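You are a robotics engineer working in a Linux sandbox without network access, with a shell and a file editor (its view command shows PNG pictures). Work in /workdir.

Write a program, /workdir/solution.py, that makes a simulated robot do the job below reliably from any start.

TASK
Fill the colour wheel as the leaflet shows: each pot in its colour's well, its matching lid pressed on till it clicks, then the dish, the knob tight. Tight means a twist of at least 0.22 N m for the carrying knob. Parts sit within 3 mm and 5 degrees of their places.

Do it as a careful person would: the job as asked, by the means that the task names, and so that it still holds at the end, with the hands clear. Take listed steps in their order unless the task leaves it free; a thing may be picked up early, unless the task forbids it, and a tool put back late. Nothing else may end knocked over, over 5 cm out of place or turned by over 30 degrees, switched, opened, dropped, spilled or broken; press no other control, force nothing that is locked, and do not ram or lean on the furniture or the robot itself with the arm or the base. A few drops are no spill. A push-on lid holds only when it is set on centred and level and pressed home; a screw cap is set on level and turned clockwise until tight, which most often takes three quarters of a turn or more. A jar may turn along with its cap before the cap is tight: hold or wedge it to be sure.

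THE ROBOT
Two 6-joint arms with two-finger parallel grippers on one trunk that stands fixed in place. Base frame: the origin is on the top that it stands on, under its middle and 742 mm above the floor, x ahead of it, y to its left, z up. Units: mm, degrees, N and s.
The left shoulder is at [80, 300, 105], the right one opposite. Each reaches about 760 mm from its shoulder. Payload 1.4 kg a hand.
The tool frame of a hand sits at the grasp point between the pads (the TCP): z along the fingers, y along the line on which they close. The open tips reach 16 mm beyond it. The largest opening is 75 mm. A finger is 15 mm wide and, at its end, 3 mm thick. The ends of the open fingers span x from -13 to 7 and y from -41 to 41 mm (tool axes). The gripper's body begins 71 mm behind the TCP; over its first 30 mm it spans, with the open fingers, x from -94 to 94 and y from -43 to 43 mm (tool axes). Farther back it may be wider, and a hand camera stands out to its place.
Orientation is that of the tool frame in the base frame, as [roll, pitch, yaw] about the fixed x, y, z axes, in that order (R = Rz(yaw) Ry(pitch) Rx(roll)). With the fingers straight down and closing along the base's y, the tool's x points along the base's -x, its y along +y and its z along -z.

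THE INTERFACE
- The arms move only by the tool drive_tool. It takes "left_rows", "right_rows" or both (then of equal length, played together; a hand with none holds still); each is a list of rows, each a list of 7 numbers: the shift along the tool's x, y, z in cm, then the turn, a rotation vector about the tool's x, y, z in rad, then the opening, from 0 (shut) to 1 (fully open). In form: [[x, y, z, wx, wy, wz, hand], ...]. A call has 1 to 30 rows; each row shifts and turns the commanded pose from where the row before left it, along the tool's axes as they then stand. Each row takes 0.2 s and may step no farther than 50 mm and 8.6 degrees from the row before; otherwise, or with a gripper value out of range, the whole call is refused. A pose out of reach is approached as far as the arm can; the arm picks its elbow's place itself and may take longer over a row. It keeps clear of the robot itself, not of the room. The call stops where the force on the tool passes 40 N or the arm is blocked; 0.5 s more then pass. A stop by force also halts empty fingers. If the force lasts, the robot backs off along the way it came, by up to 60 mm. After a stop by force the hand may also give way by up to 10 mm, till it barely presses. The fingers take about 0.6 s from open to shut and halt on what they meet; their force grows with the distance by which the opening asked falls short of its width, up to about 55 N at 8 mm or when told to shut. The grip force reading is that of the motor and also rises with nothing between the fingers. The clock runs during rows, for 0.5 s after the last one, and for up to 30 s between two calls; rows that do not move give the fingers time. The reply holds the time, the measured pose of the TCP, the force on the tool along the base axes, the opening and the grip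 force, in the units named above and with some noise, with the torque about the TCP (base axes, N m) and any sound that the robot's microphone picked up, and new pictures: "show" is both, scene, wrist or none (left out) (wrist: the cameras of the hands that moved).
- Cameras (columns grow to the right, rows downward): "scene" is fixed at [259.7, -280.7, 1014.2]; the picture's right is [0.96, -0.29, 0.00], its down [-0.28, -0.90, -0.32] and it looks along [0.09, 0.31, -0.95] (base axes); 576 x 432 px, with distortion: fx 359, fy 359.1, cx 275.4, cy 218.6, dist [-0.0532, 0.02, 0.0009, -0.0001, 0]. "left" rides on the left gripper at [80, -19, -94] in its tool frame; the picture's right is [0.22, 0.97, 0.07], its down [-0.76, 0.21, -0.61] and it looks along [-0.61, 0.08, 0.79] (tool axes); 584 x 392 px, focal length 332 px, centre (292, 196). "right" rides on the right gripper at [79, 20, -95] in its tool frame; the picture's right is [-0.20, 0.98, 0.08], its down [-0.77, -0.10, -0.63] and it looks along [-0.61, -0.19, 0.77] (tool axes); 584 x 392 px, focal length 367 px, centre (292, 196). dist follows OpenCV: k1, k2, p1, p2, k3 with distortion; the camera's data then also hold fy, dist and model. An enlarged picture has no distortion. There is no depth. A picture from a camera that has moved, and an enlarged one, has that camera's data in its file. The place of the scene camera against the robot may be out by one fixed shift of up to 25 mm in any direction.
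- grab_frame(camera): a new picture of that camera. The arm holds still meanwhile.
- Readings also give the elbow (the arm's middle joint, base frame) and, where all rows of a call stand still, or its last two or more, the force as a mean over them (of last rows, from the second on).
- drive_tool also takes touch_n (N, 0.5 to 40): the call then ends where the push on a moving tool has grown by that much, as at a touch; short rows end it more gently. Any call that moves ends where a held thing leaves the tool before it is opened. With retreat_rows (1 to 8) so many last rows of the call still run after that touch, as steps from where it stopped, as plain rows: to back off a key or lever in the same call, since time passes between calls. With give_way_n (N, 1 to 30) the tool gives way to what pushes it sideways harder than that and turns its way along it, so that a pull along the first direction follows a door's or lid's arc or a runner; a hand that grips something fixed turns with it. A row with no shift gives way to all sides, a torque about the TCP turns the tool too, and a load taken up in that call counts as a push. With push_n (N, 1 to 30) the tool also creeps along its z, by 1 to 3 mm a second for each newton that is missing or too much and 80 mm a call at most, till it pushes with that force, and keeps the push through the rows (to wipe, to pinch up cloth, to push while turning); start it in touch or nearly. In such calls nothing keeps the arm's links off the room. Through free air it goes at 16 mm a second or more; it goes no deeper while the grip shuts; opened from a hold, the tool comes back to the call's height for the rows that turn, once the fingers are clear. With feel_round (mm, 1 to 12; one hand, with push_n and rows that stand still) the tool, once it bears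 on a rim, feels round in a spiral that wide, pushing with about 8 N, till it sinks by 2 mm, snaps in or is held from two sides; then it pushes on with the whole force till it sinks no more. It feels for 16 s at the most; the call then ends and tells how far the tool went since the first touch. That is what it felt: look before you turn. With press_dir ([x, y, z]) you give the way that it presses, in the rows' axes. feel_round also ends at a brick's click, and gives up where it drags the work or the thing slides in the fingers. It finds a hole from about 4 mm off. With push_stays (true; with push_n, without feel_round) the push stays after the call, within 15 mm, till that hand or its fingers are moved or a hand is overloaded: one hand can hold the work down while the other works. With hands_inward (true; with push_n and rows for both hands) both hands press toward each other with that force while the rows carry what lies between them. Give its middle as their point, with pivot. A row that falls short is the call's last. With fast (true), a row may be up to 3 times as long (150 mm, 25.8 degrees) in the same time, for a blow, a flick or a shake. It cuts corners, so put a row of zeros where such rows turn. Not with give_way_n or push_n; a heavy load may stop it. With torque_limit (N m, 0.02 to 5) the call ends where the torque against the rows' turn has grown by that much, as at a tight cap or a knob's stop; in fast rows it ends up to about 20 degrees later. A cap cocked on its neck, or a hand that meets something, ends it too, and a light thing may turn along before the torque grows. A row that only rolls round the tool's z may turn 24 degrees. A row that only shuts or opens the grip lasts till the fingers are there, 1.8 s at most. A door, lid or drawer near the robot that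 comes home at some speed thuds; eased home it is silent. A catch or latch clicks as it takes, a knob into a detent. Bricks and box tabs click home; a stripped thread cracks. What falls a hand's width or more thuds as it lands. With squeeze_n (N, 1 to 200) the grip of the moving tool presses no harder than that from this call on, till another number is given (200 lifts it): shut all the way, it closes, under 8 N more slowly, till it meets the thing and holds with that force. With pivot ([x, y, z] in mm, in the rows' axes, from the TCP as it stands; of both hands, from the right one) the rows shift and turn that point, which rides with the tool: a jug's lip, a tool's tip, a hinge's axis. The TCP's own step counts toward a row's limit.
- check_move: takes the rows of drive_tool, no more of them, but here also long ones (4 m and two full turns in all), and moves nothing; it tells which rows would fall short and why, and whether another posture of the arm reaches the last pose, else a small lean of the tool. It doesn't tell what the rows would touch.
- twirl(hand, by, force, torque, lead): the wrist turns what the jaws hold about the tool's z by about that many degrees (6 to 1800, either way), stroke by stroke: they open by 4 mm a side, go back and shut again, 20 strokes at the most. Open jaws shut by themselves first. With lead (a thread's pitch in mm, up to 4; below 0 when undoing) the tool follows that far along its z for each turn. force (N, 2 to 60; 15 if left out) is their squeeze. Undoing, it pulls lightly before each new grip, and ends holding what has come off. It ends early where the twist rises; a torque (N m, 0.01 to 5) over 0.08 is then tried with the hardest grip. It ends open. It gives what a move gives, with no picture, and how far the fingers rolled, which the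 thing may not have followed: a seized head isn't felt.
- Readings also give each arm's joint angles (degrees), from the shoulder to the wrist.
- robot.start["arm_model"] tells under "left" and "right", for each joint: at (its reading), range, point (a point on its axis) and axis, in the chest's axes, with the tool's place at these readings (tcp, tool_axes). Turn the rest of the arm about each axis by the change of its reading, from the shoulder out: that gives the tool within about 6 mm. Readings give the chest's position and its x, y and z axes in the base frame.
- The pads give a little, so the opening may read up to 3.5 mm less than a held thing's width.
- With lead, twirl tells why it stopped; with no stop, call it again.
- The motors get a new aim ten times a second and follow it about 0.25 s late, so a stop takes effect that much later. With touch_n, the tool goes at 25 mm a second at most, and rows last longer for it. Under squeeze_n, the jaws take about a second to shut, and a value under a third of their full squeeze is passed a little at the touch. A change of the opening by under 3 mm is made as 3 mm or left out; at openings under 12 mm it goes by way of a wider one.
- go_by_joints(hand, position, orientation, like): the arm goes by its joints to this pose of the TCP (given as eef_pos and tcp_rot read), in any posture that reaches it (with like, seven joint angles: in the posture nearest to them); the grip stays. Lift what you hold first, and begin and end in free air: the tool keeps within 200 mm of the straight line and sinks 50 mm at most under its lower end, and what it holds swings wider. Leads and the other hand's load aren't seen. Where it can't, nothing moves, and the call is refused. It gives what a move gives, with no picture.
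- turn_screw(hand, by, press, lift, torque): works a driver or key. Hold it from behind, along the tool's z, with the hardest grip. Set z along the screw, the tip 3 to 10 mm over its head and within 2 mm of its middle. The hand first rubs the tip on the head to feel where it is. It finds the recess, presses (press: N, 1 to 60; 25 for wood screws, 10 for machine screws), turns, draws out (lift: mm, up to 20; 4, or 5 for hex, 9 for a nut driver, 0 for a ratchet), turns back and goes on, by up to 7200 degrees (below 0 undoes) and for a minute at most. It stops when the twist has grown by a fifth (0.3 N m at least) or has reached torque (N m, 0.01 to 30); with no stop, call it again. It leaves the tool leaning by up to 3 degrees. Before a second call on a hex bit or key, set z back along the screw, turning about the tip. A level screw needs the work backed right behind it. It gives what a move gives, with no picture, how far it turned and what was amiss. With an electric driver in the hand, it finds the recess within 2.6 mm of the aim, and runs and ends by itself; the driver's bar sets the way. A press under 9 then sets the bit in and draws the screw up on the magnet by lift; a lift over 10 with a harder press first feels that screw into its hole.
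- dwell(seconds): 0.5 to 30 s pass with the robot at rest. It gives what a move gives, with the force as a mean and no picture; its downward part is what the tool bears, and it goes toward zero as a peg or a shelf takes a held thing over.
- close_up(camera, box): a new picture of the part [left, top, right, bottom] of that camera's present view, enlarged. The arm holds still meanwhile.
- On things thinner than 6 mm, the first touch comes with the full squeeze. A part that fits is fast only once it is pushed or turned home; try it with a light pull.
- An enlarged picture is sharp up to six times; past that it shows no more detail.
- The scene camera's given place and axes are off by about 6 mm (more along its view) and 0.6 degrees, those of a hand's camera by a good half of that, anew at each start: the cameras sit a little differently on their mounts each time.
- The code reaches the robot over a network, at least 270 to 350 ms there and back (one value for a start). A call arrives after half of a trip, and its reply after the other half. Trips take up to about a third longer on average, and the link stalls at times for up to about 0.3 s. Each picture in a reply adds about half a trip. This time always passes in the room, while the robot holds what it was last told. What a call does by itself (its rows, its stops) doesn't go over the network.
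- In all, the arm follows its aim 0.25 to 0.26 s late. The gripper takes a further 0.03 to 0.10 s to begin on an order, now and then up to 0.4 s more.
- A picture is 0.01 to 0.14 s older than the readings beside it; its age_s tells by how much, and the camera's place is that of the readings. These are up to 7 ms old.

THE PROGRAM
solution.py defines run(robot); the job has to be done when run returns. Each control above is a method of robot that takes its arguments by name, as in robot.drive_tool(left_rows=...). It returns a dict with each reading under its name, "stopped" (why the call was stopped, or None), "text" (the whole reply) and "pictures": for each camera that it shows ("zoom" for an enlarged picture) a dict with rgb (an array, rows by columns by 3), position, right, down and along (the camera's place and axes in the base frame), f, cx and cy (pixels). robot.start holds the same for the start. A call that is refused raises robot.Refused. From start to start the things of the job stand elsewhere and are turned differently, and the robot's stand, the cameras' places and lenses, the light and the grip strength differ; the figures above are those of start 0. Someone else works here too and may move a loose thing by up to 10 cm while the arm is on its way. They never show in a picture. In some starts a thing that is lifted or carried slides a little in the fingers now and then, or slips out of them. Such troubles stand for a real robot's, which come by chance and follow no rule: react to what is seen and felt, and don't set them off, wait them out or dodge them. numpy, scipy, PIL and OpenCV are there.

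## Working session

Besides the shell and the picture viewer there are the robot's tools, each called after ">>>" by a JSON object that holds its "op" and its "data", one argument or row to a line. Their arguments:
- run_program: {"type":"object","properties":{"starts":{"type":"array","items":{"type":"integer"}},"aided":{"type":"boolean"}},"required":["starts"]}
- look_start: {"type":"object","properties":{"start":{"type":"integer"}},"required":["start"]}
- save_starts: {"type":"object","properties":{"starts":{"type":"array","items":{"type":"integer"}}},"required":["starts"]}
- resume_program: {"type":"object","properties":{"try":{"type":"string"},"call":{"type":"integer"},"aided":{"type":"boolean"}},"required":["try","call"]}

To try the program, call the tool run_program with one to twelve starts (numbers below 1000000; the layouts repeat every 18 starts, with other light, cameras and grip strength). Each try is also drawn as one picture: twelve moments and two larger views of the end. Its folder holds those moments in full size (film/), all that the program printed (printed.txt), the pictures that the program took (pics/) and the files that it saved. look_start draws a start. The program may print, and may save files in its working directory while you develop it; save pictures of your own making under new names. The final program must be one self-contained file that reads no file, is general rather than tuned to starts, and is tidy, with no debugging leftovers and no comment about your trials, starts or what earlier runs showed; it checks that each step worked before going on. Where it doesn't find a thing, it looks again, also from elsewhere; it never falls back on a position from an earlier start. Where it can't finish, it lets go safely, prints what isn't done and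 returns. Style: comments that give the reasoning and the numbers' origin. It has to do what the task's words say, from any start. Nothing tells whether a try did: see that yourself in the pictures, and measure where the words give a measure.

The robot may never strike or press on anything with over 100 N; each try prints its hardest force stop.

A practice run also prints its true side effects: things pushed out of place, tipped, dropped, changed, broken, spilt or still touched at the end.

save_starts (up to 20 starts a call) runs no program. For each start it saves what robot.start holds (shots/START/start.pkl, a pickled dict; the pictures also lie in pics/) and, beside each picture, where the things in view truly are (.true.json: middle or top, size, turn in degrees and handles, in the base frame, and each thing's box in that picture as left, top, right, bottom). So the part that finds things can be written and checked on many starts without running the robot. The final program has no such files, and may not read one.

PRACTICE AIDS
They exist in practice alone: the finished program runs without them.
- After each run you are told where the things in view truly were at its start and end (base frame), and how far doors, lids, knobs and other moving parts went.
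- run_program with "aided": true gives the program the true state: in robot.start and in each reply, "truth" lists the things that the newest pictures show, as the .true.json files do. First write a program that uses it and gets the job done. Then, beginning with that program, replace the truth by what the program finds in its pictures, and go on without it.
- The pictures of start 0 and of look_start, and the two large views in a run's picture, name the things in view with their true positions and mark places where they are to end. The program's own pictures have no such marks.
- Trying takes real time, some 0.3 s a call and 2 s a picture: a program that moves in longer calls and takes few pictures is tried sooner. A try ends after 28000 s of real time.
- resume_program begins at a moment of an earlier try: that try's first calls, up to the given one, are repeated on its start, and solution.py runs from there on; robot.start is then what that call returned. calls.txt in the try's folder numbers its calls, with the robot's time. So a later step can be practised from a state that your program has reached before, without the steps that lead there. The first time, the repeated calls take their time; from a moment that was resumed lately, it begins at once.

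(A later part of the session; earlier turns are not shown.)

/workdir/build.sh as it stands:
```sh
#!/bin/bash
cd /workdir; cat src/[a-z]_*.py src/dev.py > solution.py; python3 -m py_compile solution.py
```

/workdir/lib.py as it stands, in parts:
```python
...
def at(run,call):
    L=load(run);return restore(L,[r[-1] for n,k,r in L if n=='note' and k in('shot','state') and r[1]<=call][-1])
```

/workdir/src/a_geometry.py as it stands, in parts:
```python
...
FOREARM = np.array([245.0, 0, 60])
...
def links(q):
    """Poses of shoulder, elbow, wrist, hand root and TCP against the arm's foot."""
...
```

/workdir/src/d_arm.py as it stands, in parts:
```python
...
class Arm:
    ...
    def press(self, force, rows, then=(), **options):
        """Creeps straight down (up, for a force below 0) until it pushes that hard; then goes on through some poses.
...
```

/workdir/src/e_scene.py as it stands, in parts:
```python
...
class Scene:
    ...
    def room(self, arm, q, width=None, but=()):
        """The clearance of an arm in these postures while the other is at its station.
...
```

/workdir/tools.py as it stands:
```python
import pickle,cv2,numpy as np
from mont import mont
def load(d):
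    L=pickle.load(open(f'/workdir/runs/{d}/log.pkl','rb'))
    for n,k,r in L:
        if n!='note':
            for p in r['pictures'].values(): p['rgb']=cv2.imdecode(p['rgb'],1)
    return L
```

```bash
cd /workdir && grep -E "DROP| search | take " runs/043_start105/notes.txt | sed 's/np.float64//g' | cut -c1-170; grep -m1 -B8 -A8 "stopped on its way" runs/043_start105/notes.txt | cut -c1-260; echo; grep -E "see purple|search" runs/043_start148/notes.txt | sed 's/np.float64//g'| cut -c1-130 | head -12; grep -A200 "put teal pot" runs/043_start148/notes.txt | grep -E "peck|put|TROU|take" | head -12 | cut -c1-160
```

```text
[66 243s]  take red pot left [-14. 47. 61. 36. 1. 21.] pitch 33.48 lean 12.0 tilt 0.38
[86 289s]  take orange pot right [ 54. 13. 117. 7. 4. 5.] pitch 42.63 lean 0.0 tilt 1.02
[92 303s] DROP orange pot [ 85.4 -110.5 61.5]
[101 322s]  search orange pot 3 ((0.724), array([  79.4, -131.9,   19.6]), (88.38579574357081))
[103 345s]  take orange pot right [22. 38. 82. 18. 8. -6.] pitch 40.91 lean -0.0 tilt 90.29
[119 416s]  take orange pot left [ -25. 15. 107. 64. -28. -108.] pitch 26.09 lean 0.0 tilt 90.09
[137 477s]  take orange pot right [ 57. 16. 113. 9. -5. -5.] pitch 42.74 lean 0.0 tilt 1.05
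[155 521s]  take yellow pot left [ 9. 18. 106. 22. -2. -5.] pitch 34.36 lean 0.0 tilt 0.88
[162 536s] DROP yellow pot [-66.9 130.7 57.9]
[171 559s]  search yellow pot 3 ((0.7464516129032257), array([  3. , 180.8,  17.5]), (86.77224439092066))
[173 578s]  take yellow pot left [-12. 30. 86. 51. 6. -13.] pitch 12.27 lean -12.0 tilt 87.51
[186 632s]  take yellow pot left [ 24. 15. 123. 63. -32. 67.] pitch -33.14 lean 0.0 tilt 89.73
[210 688s]  search green pot 3 ((0.75), array([-78.9, 201.1,   0.4]), (0.4434371498607249))
[212 693s]  take green pot left [ -9. 3. 120. 39. 0. 3.] pitch 18.21 lean 0.0 tilt 0.65
[219 706s] DROP green pot [-72.6 142.9 57. ]
[229 732s]  search green pot 3 ((0.7098412698412699), array([-59.1, 180.9,  20.8]), (93.5012564162375))
[237 785s]  take green pot left [-17. 33. 82. 69. 7. -5.] pitch -4.08 lean 0.0 tilt 94.08
[251 835s]  take green pot left [-59. 25. 108. 62. 30. -69.] pitch -34.65 lean 0.0 tilt 90.65
[267 872s]  take teal pot left [-1. 29. 86. 56. 0. 4.] pitch 10.42 lean 0.0 tilt 1.0
[287 914s]  take blue pot left [-11. 34. 79. 50. 4. 14.] pitch 18.47 lean 0.0 tilt 0.71
[294 926s] DROP blue pot [ 6.9 148.8 58.4]
[304 951s]  search blue pot 3 ((0.7793103448275862), array([ 42.6, 148.8,   0.2]), (0.20006647782049108))
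[306 962s]  take blue pot left [-13. 32. 81. 53. 10. 35.] pitch 18.95 lean 0.0 tilt 1.06
[324 999s]  take purple pot left [-3. 37. 73. 52. -2. -3.] pitch 17.86 lean 0.0 tilt 0.48
[364 1083s]  take pink pot left [-25. -14. 137. 31. 1. 2.] pitch 26.42 lean 0.0 tilt 0.49
[372 1098s] DROP pink pot [-93.2 121.2 56.2]
[381 1121s]  search pink pot 3 ((0.764), array([-125.7,  130.9,   19.4]), (90.69410507747506))
[387 1164s]  take pink pot left [-23. 31. 87. 72. -6. -10.] pitch -8.81 lean -0.0 tilt 88.85
[387 1164s]   plan pink pot  cost 32.22 direct inf stops 91
[387 1164s]  take pink pot left [-23. 31. 87. 72. -6. -10.] pitch -8.81 lean -0.0 tilt 88.85
[389 1176s]    down [-1.5 0.8 1.6 0. 0.6 -0.2]
[391 1179s]    shut 39.1 40.53
[393 1182s]    hold [ 0.1 -0.6 0.3 0. 0.6 -0.1] 0 [0.37, 0.34, 0.34, 0.34, 0.34]
[393 1182s]   plan pink pot held cost 21.07 direct inf stops 91
[393 1182s]  put pink pot [-140.2 124.3 6.9] [-42. -27. 162. -9. 31. 22.]
[394 1193s]     > the left forearm leant on something, up to 106 N | hardest press of base, trunk or arm so far: 105 N | stops so far: 1 | stopped in row 18 (left hand): the arm was blocked (forearm on something outside); the commanded pose is now the measured
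[394 1193s] TROUBLE the arm was stopped on its way
[395 1194s]     > the left forearm leant on something, up to 67 N | hardest press of base, trunk or arm so far: 105 N | stops so far: 2 | stopped in row 3 (left hand): the arm was blocked (forearm on something outside); the commanded pose is now the measured o
[395 1194s]   plan pink pot held cost 20.6 direct inf stops 91
[395 1194s]  put pink pot [-140.2 124.3 6.9] [-42. -27. 162. -9. 31. 22.]
[396 1202s]     > the left forearm leant on something, up to 63 N | hardest press of base, trunk or arm so far: 105 N | stops so far: 3 | stopped in row 4 (left hand): the arm was blocked (forearm on something outside); the commanded pose is now the measured o
[396 1202s] TROUBLE the arm was stopped on its way
[397 1204s]     > the left forearm leant on something, up to 83 N | hardest press of base, trunk or arm so far: 105 N | stops so far: 4 | stopped in row 3 (left hand): the arm was blocked (forearm on something outside); the commanded pose is now the measured o
[397 1204s]   plan pink pot held cost 20.35 direct inf stops 91
[397 1204s]  put pink pot [-140.2 124.3 6.9] [-42. -27. 162. -9. 31. 22.]

[358 964s]    see purple pot 0.52 [ 2. 7.6 -0.7] at [-101. 404.6 8.8] tilt 100.13
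[366 999s]  search purple pot 3 ((0.5880000000000001), array([-101.4,  395.6,   12. ]), (87.3109748602046))
[368 1018s]    see purple pot 0.66 [-1.3 1.6 -0.7] at [-102.7 397.2 11.3] tilt 89.78
[370 1038s]    see purple pot 0.51 [ 0.7 7.2 -2.2] at [-102. 404.4 9.1] tilt 99.88
[379 1076s]  search purple pot 3 ((0.6094915254237288), array([-101.3,  396.1,    9.2]), (85.75997543229765))
[381 1095s]    see purple pot 0.58 [-1.5 8.5 -0.6] at [-102.8 404.7 8.7] tilt 100.29
[389 1126s]  search purple pot 3 ((0.6780952380952381), array([-101.7,  395.3,   10.6]), (86.5568579249702))
[391 1146s]    see purple pot 0.5 [-3.5 10.7 -1.1] at [-105.1 406. 9.4] tilt 100.44
[399 1180s]  search purple pot 3 ((0.6231683168316833), array([-102.1,  398.5,    7.8]), (85.64974059462253))
[402 1203s]    see purple pot 0.62 [-1.1 5.7 1.5] at [-103.3 404.2 9.3] tilt 98.61
[411 1240s]  search purple pot 3 ((0.5987301587301588), array([-101.2,  398.5,   10.3]), (92.31906502832723))
[413 1259s]    see purple pot 0.56 [-0.4 5.4 0.1] at [-101.6 403.9 10.3] tilt 98.52
[178 537s]  put teal pot final [-40. 10. 109. 50. 0. -2.]
[185 553s]   peck [-0.1 0.3 5.8 -0.1 0.6] seen 5.6 [-0. 0.3 0.8]
[189 562s]   peck [-3.3 0.6 10.3 0.1 2.6] seen 6.35 [ 0.7 -0.6 4.2]
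[193 571s]   peck [ 1.6 -0. 7.6 -0.1 0.6] seen 9.43 [-0.6 0.7 0.4]
[196 579s]   peck [ 0.1 0.1 7.9 -0.1 0.7] seen 8.01 [-0.1 0.2 0.7]
[199 586s]   peck [-3.7 0.4 10.6 0. 1.9] seen 6.27 [-0.2 0.1 1.7]
[203 596s]   peck [ 1.4 -0. 7.2 -0.1 0.7] seen 8.77 [-0.5 0.4 0.7]
[206 603s]   peck [-3.2 0.5 10.5 0. 1.3] seen 6.9 [ 1. -1. 2.1]
[209 610s]   peck [-3.4 0.6 10.6 0.1 1.5] seen 6.76 [ 0.5 -0.6 1.7]
[213 619s]   peck [1.2 0.3 5.7 0.2 2.6] seen 7.11 [-0.5 0.3 0.4]
[217 628s]   peck [-0.3 0.5 6.9 0. 0.8] seen 6.52 [-0.5 -0.1 0.6]
[220 636s]   peck [ 0.7 0.4 7.7 -0. 1.1] seen 8.57 [-0.3 0.4 0.5]
```

```bash
cd /workdir
cat > tmp/s53.py <<'E'
from lib import *
S=at('043_start105',394);a=S.arms[0];print(a.q,S.wall);E=a.foot@links(a.q+a.offsets)[1];print(E[:3,3],E[1,:3],S.room(a,a.q[None]))
for c in(396,398,400): S=at('043_start105',c);a=S.arms[0];E=a.foot@links(a.q+a.offsets)[1];print(a.q,E[:3,3],E[1,:3])
im=cv2.imread(sorted(glob.glob('runs/043_start105/film/*.png'))[-1]);print(im.shape);cv2.imwrite('tmp/a.png',im)
E
./py tmp/s53.py
```

```text
[-40.65 -30.55 152.28   9.81  29.25  21.35] 434.0
[-449.68  373.24  325.44] [-0.63  0.66 -0.4 ] [15.76]
[-40.9  -30.33 154.43   7.3   29.15  21.89] [-448.72  372.91  325.96] [-0.62  0.66 -0.43]
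[-42.04 -30.32 155.34   5.29  30.46  23.94] [-446.97  374.35  326.01] [-0.62  0.65 -0.45]
[-41.7  -30.25 154.95   4.9   30.05  21.51] [-447.31  373.7   326.16] [-0.62  0.65 -0.44]
(400, 640, 3)
```

View /workdir/tmp/a.png

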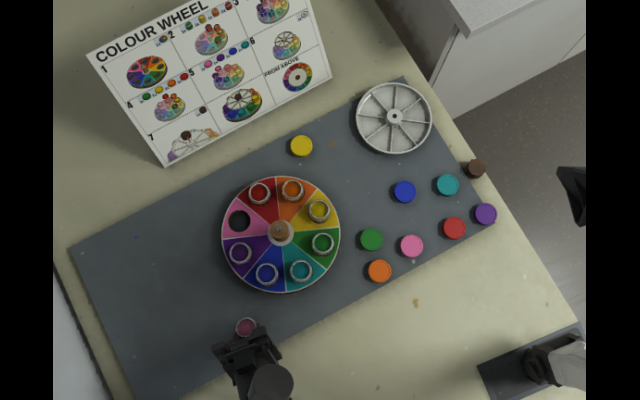

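```bash
cd /workdir && ./build.sh && wc -l src/*.py
```

```text
  160 src/a_geometry.py
  187 src/b_vision.py
  200 src/c_things.py
  250 src/d_arm.py
   53 src/dev.py
  318 src/e_scene.py
  221 src/f_plan.py
  165 src/g_survey.py
  287 src/h_skills.py
  102 src/i_job.py
   84 src/kin0.py
 2027 total
```

```bash
cd /workdir && cat src/a_geometry.py src/d_arm.py
```

```text
import copy

import cv2
import numpy as np
from scipy.ndimage import gaussian_filter1d, maximum_filter1d, minimum_filter1d
from scipy.optimize import least_squares, linear_sum_assignment
from scipy.spatial.transform import Rotation

# ---------------------------------------------------------------------------
# Geometry. Lengths are in mm, angles in degrees, poses are 4 x 4 matrices.
# ---------------------------------------------------------------------------

X, Y, Z = np.eye(3)


class Trouble(Exception):
    """A step did not work; the caller may look again and have another go."""


def norm(v):
    return np.linalg.norm(v, axis=-1)


def unit(v):
    return v / np.maximum(norm(v), 1e-9)[..., None]


def turn(axis, degrees=1.0):
    """Pose(s) turned about an axis, whose length multiplies the angle(s)."""
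    vectors = np.radians(np.asarray(degrees, float))[..., None] * axis
    T = np.zeros(vectors.shape[:-1] + (4, 4))
    T[..., :3, :3] = Rotation.from_rotvec(vectors.reshape(-1, 3)).as_matrix().reshape(vectors.shape + (3,))
    T[..., 3, 3] = 1
    return T


def shift(v):
    v = np.asarray(v, float)
    T = np.tile(np.eye(4), v.shape[:-1] + (1, 1))
    T[..., :3, 3] = v
    return T


def inv(T):
    return np.linalg.inv(T)


def apply(T, points):
    """Points carried by one pose, or a list of points by each of many poses."""
    origin = T[:3, 3] if T.ndim == 2 else T[..., None, :3, 3]
    return np.asarray(points, float) @ np.swapaxes(T[..., :3, :3], -1, -2) + origin


def turn_vector(T):
    return Rotation.from_matrix(T[:3, :3]).as_rotvec(degrees=True)


def nudge(T, step):
    """T shifted by step[:3] and turned about its own origin by step[3:], in the outer axes."""
    moved = turn(step[3:]) @ T
    moved[:3, 3] = T[:3, 3] + step[:3]
    return moved


def gap(A, B):
    """The step that nudges A onto B."""
    return np.r_[B[:3, 3] - A[:3, 3], turn_vector(B @ inv(A))]


def angle(a, b):
    return np.degrees(np.arccos(np.clip((unit(a) * unit(b)).sum(-1), -1, 1)))


def heading(v):
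    return np.degrees(np.arctan2(v[..., 1], v[..., 0]))


def spoke(degrees):
    """Level unit vector(s) at these headings."""
    t = np.radians(degrees)
    return np.stack([np.cos(t), np.sin(t), 0 * t], -1)


def plan_grid(xs, ys, height):
    return np.stack(np.meshgrid(xs, ys, [height], indexing="ij"), -1)[:, :, 0].astype(float)


def resampled(path, sizes, shares):
    """The points at these shares of a path whose steps have these sizes."""
    gone = np.r_[0, np.cumsum(sizes + 1e-6)]
    return np.stack([np.interp(shares * gone[-1], gone, column) for column in path.T], -1)


def level(pose):
    """The same place and heading, flat at height 0."""
    return shift(pose[:3, 3] * [1, 1, 0]) @ turn(Z, heading(pose[:3, 0]))


def swung(pose, centre, degrees):
    """Pose(s) turned about an upright axis."""
    return shift(centre) @ turn(Z, degrees) @ shift(-centre) @ pose


def standing(origin, axis=Z):
    """The pose of a round thing with this axis."""
    return shift(origin) @ turn(unit(np.cross(Z, axis) + 1e-7 * X), angle(Z, axis))


# ---------------------------------------------------------------------------
# Kinematics. The link lengths are those of robot.start["arm_model"]. A posture is
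# (swing, shoulder, elbow, wrist pitch, wrist side, roll).
# ---------------------------------------------------------------------------

SHOULDER = np.array([20.0, 0, 105])
UPPER_ARM = 264.0
FOREARM = np.array([245.0, 0, 60])
WRIST = 74.0
HAND = np.array([44.0, 0, 166.3])
DOWN = turn(Y, 180)
# The joints' ranges less 3 degrees; the elbow stays off its stretched position at 14 degrees.
JOINT_LOW = np.array([-140, -80, 26, -85, -80, -115])
JOINT_HIGH = np.array([140, 112, 170, 85, 80, 115])


def links(q):
    """Poses of shoulder, elbow, wrist, hand root and TCP against the arm's foot."""
    swing, lift, bend, pitch, side, roll = np.moveaxis(np.asarray(q, float), -1, 0)
    shoulder = turn(Z, swing) @ shift(SHOULDER) @ turn(Y, lift)
    elbow = shoulder @ shift(UPPER_ARM * Z) @ turn(Y, bend - 90)
    wrist = elbow @ shift(FOREARM) @ turn(Y, pitch - 90)
    root = wrist @ shift(-WRIST * Z) @ turn(X, side) @ turn(Z, roll) @ DOWN
    return shoulder, elbow, wrist, root, root @ shift(HAND)


def forward(q):
    return links(q)[-1]


def backward(T):
    """Posture(s) for TCP pose(s); a pose too far away comes out with the elbow stretched."""
    root = T[..., :3, 3] - T[..., :3, :3] @ HAND
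    swing = heading(root)
    M = turn(Z, -swing) @ T @ DOWN
    lean = np.arctan2(M[..., 0, 2], M[..., 2, 2])
    side = -np.arcsin(np.clip(M[..., 1, 2], -1, 1))
    roll = np.arctan2(M[..., 1, 0], M[..., 1, 1])
    out = norm(root[..., :2]) - SHOULDER[0] + WRIST * np.sin(lean)
    up = root[..., 2] - SHOULDER[2] + WRIST * np.cos(lean)
    fore = norm(FOREARM)
    fold = np.arccos(np.clip((out**2 + up**2 - UPPER_ARM**2 - fore**2) / (2 * UPPER_ARM * fore), -1, 1))
    lift = np.arctan2(out, up) - np.arctan2(fore * np.sin(fold), UPPER_ARM + fore * np.cos(fold))
    bend = fold + np.arctan2(FOREARM[2], FOREARM[0])
    rest = np.degrees([lift, bend, lean + np.pi - lift - bend, side, roll])
    return np.stack([swing, *rest], -1)


def leeway(q):
    """Degrees to the nearest joint limit; below 0 the posture is out of reach."""
    return np.minimum(q - JOINT_LOW, JOINT_HIGH - q).min(-1)

# ---------------------------------------------------------------------------
# An arm. Its readings are degrees and millimetres out, so it carries its own corrections,
# which Scene.calibrate finds from pictures of the wheel.
# ---------------------------------------------------------------------------

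WIDEST = 75.0
# Friction holds each joint this many degrees behind its command.
STICTION = np.array([0.07, 0.18, 0.15, 0.5, 0.5, 0.55])
# Measured by pressing on the table: 450 N m / rad at the big joints, 11 at the wrist; here in N mm / degree^2.
STIFFNESS = np.array([137, 137, 137, 3.5, 3.5, 3.5])
# Raised over its own foot, out of the other arm's way.
PARKED = np.array([0.0, -10, 50, 80, 0, 0])
# A finger is a wedge with its front edge at x = 7. Traced in the hand cameras' pictures,
# from the tip up: (z, x of the back edge, thickness).
FINGER = np.array([(16, -4.3, 2.7), (11, -9.7, 3.4), (0, -17.9, 4.9), (-12, -26.9, 7), (-24, -45, 12), (-35, -62, 16.7), (-48, -92, 26)])
PADDING = 0.65  # the pads stand this far proud of the fingers
# The point of the pads that goes on a thing's axis: 4.5 short of the tip, mid-wedge.
PAD = np.array([0, 0, 11.5])


def finger_corners(width):
    """The corners of both fingers and of the rail that carries them, in the tool frame."""
    corners = np.array([(x, width / 2 + PADDING + y, z) for z, back, thick in FINGER for x in (back, 7) for y in (0, thick)])
    rail = np.array([(x, y, z) for x in (-92, 9) for y in (-66, 66) for z in (-80, -50)])
    return corners, corners * [1, -1, 1], rail


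def open_fingers(eye):
    """The open fingers' silhouette: down the back edge, over the tip and up the outer edge."""
    knots = np.array([(back, 0, z) for z, back, _ in FINGER[3::-1]] + [(6, 0, 16), (6, 2.7, 16)]
                     + [(7, thick, z) for z, _, thick in FINGER[2:6]]) + (WIDEST / 2 + PADDING) * Y
    inwards = [Y] * 4 + [-Z] + [-Y] * 4
    return np.concatenate([edges(np.linspace(a, b, 6)[1:-1] * mirror, unit(b - a) * mirror, inward * mirror, -WHITE)
                           for a, b, inward in zip(knots, knots[1:], inwards) for mirror in (1, 1 - 2 * Y)])


def hand_balls(width, camera):
    """Balls (x, y, z, radius) that fill the hand. Those far from the tips have 4 mm to spare."""
    balls = [(x, side * (width / 2 + PADDING + thick / 2), z - 1.5, thick / 2)
             for (z, back, thick), count in zip(FINGER, (2, 3, 4, 4, 4, 4, 5))
             for x in np.linspace(back + thick / 2, 7 - thick / 2, count) for side in (-1, 1)]
    balls += [(x, y, -69, 21) for x in (-80, -55, -30, -5) for y in (-31, 0, 31)]
    balls += [(-44, 0, -110, 38), (-44, 0, -166, 52), (-78, 0, -94, 24)]
    housing = apply(camera, -12 * Z)
    balls += [(*housing, 24), (45, housing[1], -113, 16), (15, housing[1], -116, 16)]
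    return np.array(balls)


def camera_pose(picture):
    pose = shift(picture["position"])
    pose[:3, :3] = Rotation.from_matrix(np.c_[picture["right"], picture["down"], picture["along"]]).as_matrix()
    return pose


def paced(path):
    """Rows along a path of postures, slow at both ends and well within 50 mm and 8.6 degrees each."""
    poses = forward(path)
    steps = inv(poses[:-1]) @ poses[1:]
    turns = np.degrees(Rotation.from_matrix(steps[:, :3, :3]).magnitude())
    sizes = np.max([norm(steps[:, :3, 3]) / 24, turns / 4.5, abs(np.diff(path, axis=0)).max(1) / 5], 0)
    return resampled(path, sizes, np.sin(np.linspace(0, np.pi / 2, int(sizes.sum()) + 3)[1:]) ** 2)


class Arm:
    def __init__(self, robot, side):
        self.robot, self.side = robot, side
        self.mount = shift([*robot.start["arm_model"][side]["point"][0][:2], 0])
        self.foot = self.mount
        self.offsets = np.zeros(6)
        self.lag = np.zeros(6)
        self.balance = np.ones(3)
        self.opening = WIDEST
        self.station = PARKED  # where it stays while the other arm moves
        self.load = self.hold = None  # the held thing and its pose in the tool frame
        self.shunned = []  # postures in which a grasp has failed
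        self.clicks = 0  # how many it has heard
        self.read(robot.start)
        self.camera = self.bracket = inv(self.tool) @ camera_pose(robot.start["pictures"][side])

    def read(self, reply):
        pose = shift(reply[self.side + "_eef_pos"])
        pose[:3, :3] = Rotation.from_euler("xyz", reply[self.side + "_tcp_rot"], degrees=True).as_matrix()
        self.q = backward(inv(self.mount) @ pose)
        self.width = reply[self.side + "_width"]
        self.pictures = dict(reply["pictures"])
        self.force = np.array(reply.get(self.side + "_mean force", reply[self.side + "_ft_force"]))
        self.twist = reply[self.side + "_torque"][2]
        return reply

    def pose(self, q):
        return self.foot @ forward(q + self.offsets)

    def posture(self, pose):
        return backward(inv(self.foot) @ pose) - self.offsets

    @property
    def tool(self):
        return self.pose(self.q)

    @property
    def held(self):
        return self.tool @ self.hold

    def balls(self, q, width, laden):
        """Centres and radii of balls that fill the hand, the forearm and, if laden, the load."""
        _, elbow, wrist, _, tool = (self.foot @ link for link in links(q + self.offsets))
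        hand = hand_balls(width, self.camera)
        if laden and self.load:
            hand = np.r_[hand, np.pad(np.concatenate(self.load.bodies(self.hold))[::3], ((0, 0), (0, 1)))]
        forearm = [elbow[..., None, :3, 3] * (1 - k) + wrist[..., None, :3, 3] * k for k in (0, 0.35, 0.7, 1)]
        return np.concatenate([apply(tool, hand[:, :3]), *forearm], -2), np.r_[hand[:, 3], [45] * 4]

    def stump(self):
        """Its foot plate and first joints, as cylinders (pose, radius, low, high), as large as check_move takes them to be."""
        plate = [(self.foot @ shift(y * Y), 45, 0, 62) for y in (-72, -24, 24, 72)]
        return plate + [(self.foot, 52, 0, 140)]

    def limbs(self, q):
        """The rest of the arm in this posture, as cylinders."""
        shoulder, elbow, wrist, _, tool = (self.foot @ link for link in links(q + self.offsets))
        forearm = standing(elbow[:3, 3], wrist[:3, 3] - elbow[:3, 3])
        return [(shoulder, 42, 0, 305), (forearm, 45, 0, 295), (tool, 105, -230, -45), (tool, 60, -45, 16)]

    def view(self, picture, past_fingers=True):
        view = View(picture, self.tool @ self.camera, self.balance)
        if past_fingers:
            view = view.behind([apply(self.tool, corners) for corners in finger_corners(self.width)], 5)
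            view = view.behind(self.load.bodies(self.held) if self.load else [])
        view.arm, view.q = self, self.q
        return view

    def picture(self):
        """The picture that came with the last move, or else a new one."""
        if self.side not in self.pictures:
            self.play([self.q], show="wrist")
        return self.pictures.pop(self.side)

    def look(self):
        return self.view(self.picture())

    def find_fingers(self, views):
        """Corrects the camera's seat by the open fingers, which alone are dark in all these views."""
        view = copy.copy(views[0])
        brightest = np.max([view.rgb for view in views], (0, 3))
        view.rgb = np.dstack([np.minimum(brightest, 130)] * 3)
        view.pose, view.clear = self.bracket, np.ones_like(view.clear)
        seat, met, seen = fit(open_fingers, [view], np.eye(4), [8] * 3 + [0.3] * 3, 12)
        note("fingers", self.side, seat[:3, 3], met, seen)
        if met > 0.7 * seen:
            self.camera = self.bracket = inv(seat) @ self.bracket

    def send(self, aims, **options):
        """Takes the commanded posture from the first of these through the others, one a row."""
        poses = forward(aims)
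        rows = [np.r_[step[:3, 3] / 10, np.radians(turn_vector(step)), self.opening / WIDEST].tolist()
                for step in inv(poses[:-1]) @ poses[1:]]
        for first in range(0, len(rows), 30):
            try:
                reply = self.read(self.robot.drive_tool(**{self.side + "_rows": rows[first:first + 30]}, **options))
            except self.robot.Refused as refusal:
                raise Trouble(f"a move was refused ({refusal})") from refusal
            tell(reply)
            self.clicks += "snap" in reply["text"]
            if self.load and self.width < self.load.width - 10:
                lost, self.load = self.load, None
                lost.last_seen, lost.fallen = self.tool[:3, 3], True
                raise Trouble(f"the {lost.name} slipped out")
            if reply["stopped"]:
                return reply
        if "out of reach" in reply["text"] and norm((forward(self.q) - poses[-1])[:3, 3]) > 8:
            raise Trouble("the robot was in its own way")
        return reply

    def play(self, postures, **options):
        """Drives through these postures. Gives the last reply."""
        aims, before = [self.q + self.lag], self.q
        for q in postures:
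            # Leading each joint by its friction makes a long move end within about 2 mm.
            self.lag = np.clip(self.lag + 0.1 * (q - before), -STICTION, STICTION)
            aims.append(q + self.lag)
            before = q
        return self.send(aims, **options)

    def line(self, *poses, pace=8.0, rest=0, **options):
        """Goes straight through these poses, by pace mm a row, and rests for some rows."""
        path = []
        for start, end in zip((self.tool, *poses), poses):
            step = gap(start, end)
            count = int(max(norm(step[:3]) / pace, norm(step[3:]) / 4)) + 1
            path += [nudge(start, step * (k + 1) / count) for k in range(count)]
        postures = self.posture(np.array(path + path[-1:] * rest))
        if leeway(postures).min() < min(-2.5, leeway(self.q) - 0.5):
            raise Trouble("a pose is out of reach")
        return self.play(postures, **options)

    def shift_by(self, *steps, pace=2.0, **options):
        """Fine steps of the TCP or the load, by the three big joints alone, since the wrist sticks most."""
        tip = self.hold if self.load else np.eye(4)
        postures, aim = [self.q], (self.tool @ tip)[:3, 3]
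        for step in steps:
            count = int(norm(step) / pace) + 1
            for _ in range(count):
                aim = aim + step / count
                here, *beside = (self.pose(postures[-1] + 0.1 * np.eye(4, 6, -1)) @ tip)[:, :3, 3]
                slopes = 10 * (beside - here)
                turns = np.linalg.solve(slopes @ slopes.T + 0.05 * np.eye(3), slopes @ (aim - here))
                postures.append(postures[-1] + np.r_[turns, 0, 0, 0])
        return self.play(postures[1:] + postures[-1:], **options)

    def settle(self, point, within):
        """Creeps up on a point close by, but not against a push."""
        rest = self.force
        for _ in range(4):
            step = point - self.tool[:3, 3]
            if norm(step) > within and norm(self.force - rest) < 9:
                self.shift_by(np.clip(0.85 * step, -3, 3))

    def fingers(self, opening, **options):
        self.opening = min(opening, WIDEST)
        return self.play([self.q] * 2, **options)

    def bear_down(self, force):
        """Presses down harder and harder until something clicks, then eases off.

        Left alone, the soft wrist would send up to half of the push sideways, so each joint
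        is led by as much as it gives under a push that is plumb.
        """
        start = aim = self.q + self.lag
        rest, clicks = self.force, self.clicks
        for share in (0.3, 0.55, 0.75, 0.9, 1, 1, 1):
            slopes = 10 * (apply(self.pose(self.q + 0.1 * np.eye(6)), [PAD])[:, 0] - apply(self.tool, PAD))
            step = slopes @ np.clip(self.force - rest - share * force * Z, -10, 10) / STIFFNESS
            if self.send(aim + np.minimum(np.arange(6) / 3, 1)[:, None] * step)["stopped"]:
                return  # after a stop the robot has eased off by itself
            aim = aim + step
            note("   bear", self.force - rest, aim - self.q, gap(self.pose(start), self.tool))
            if self.clicks > clicks:
                break
        self.send(np.linspace(aim, start, 8))
        note("   eased", self.force - rest, gap(self.pose(start), self.tool))

    def press(self, force, rows, then=(), **options):
        """Creeps straight down (up, for a force below 0) until it pushes that hard; then goes on through some poses.

        In free air it goes 1.6 mm a row.
        """
        way = (-np.sign(force) * self.tool[2, :3]).tolist()
        return self.play([self.q] * rows + [self.posture(pose) for pose in then], push_n=abs(force), press_dir=way, **options)
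```

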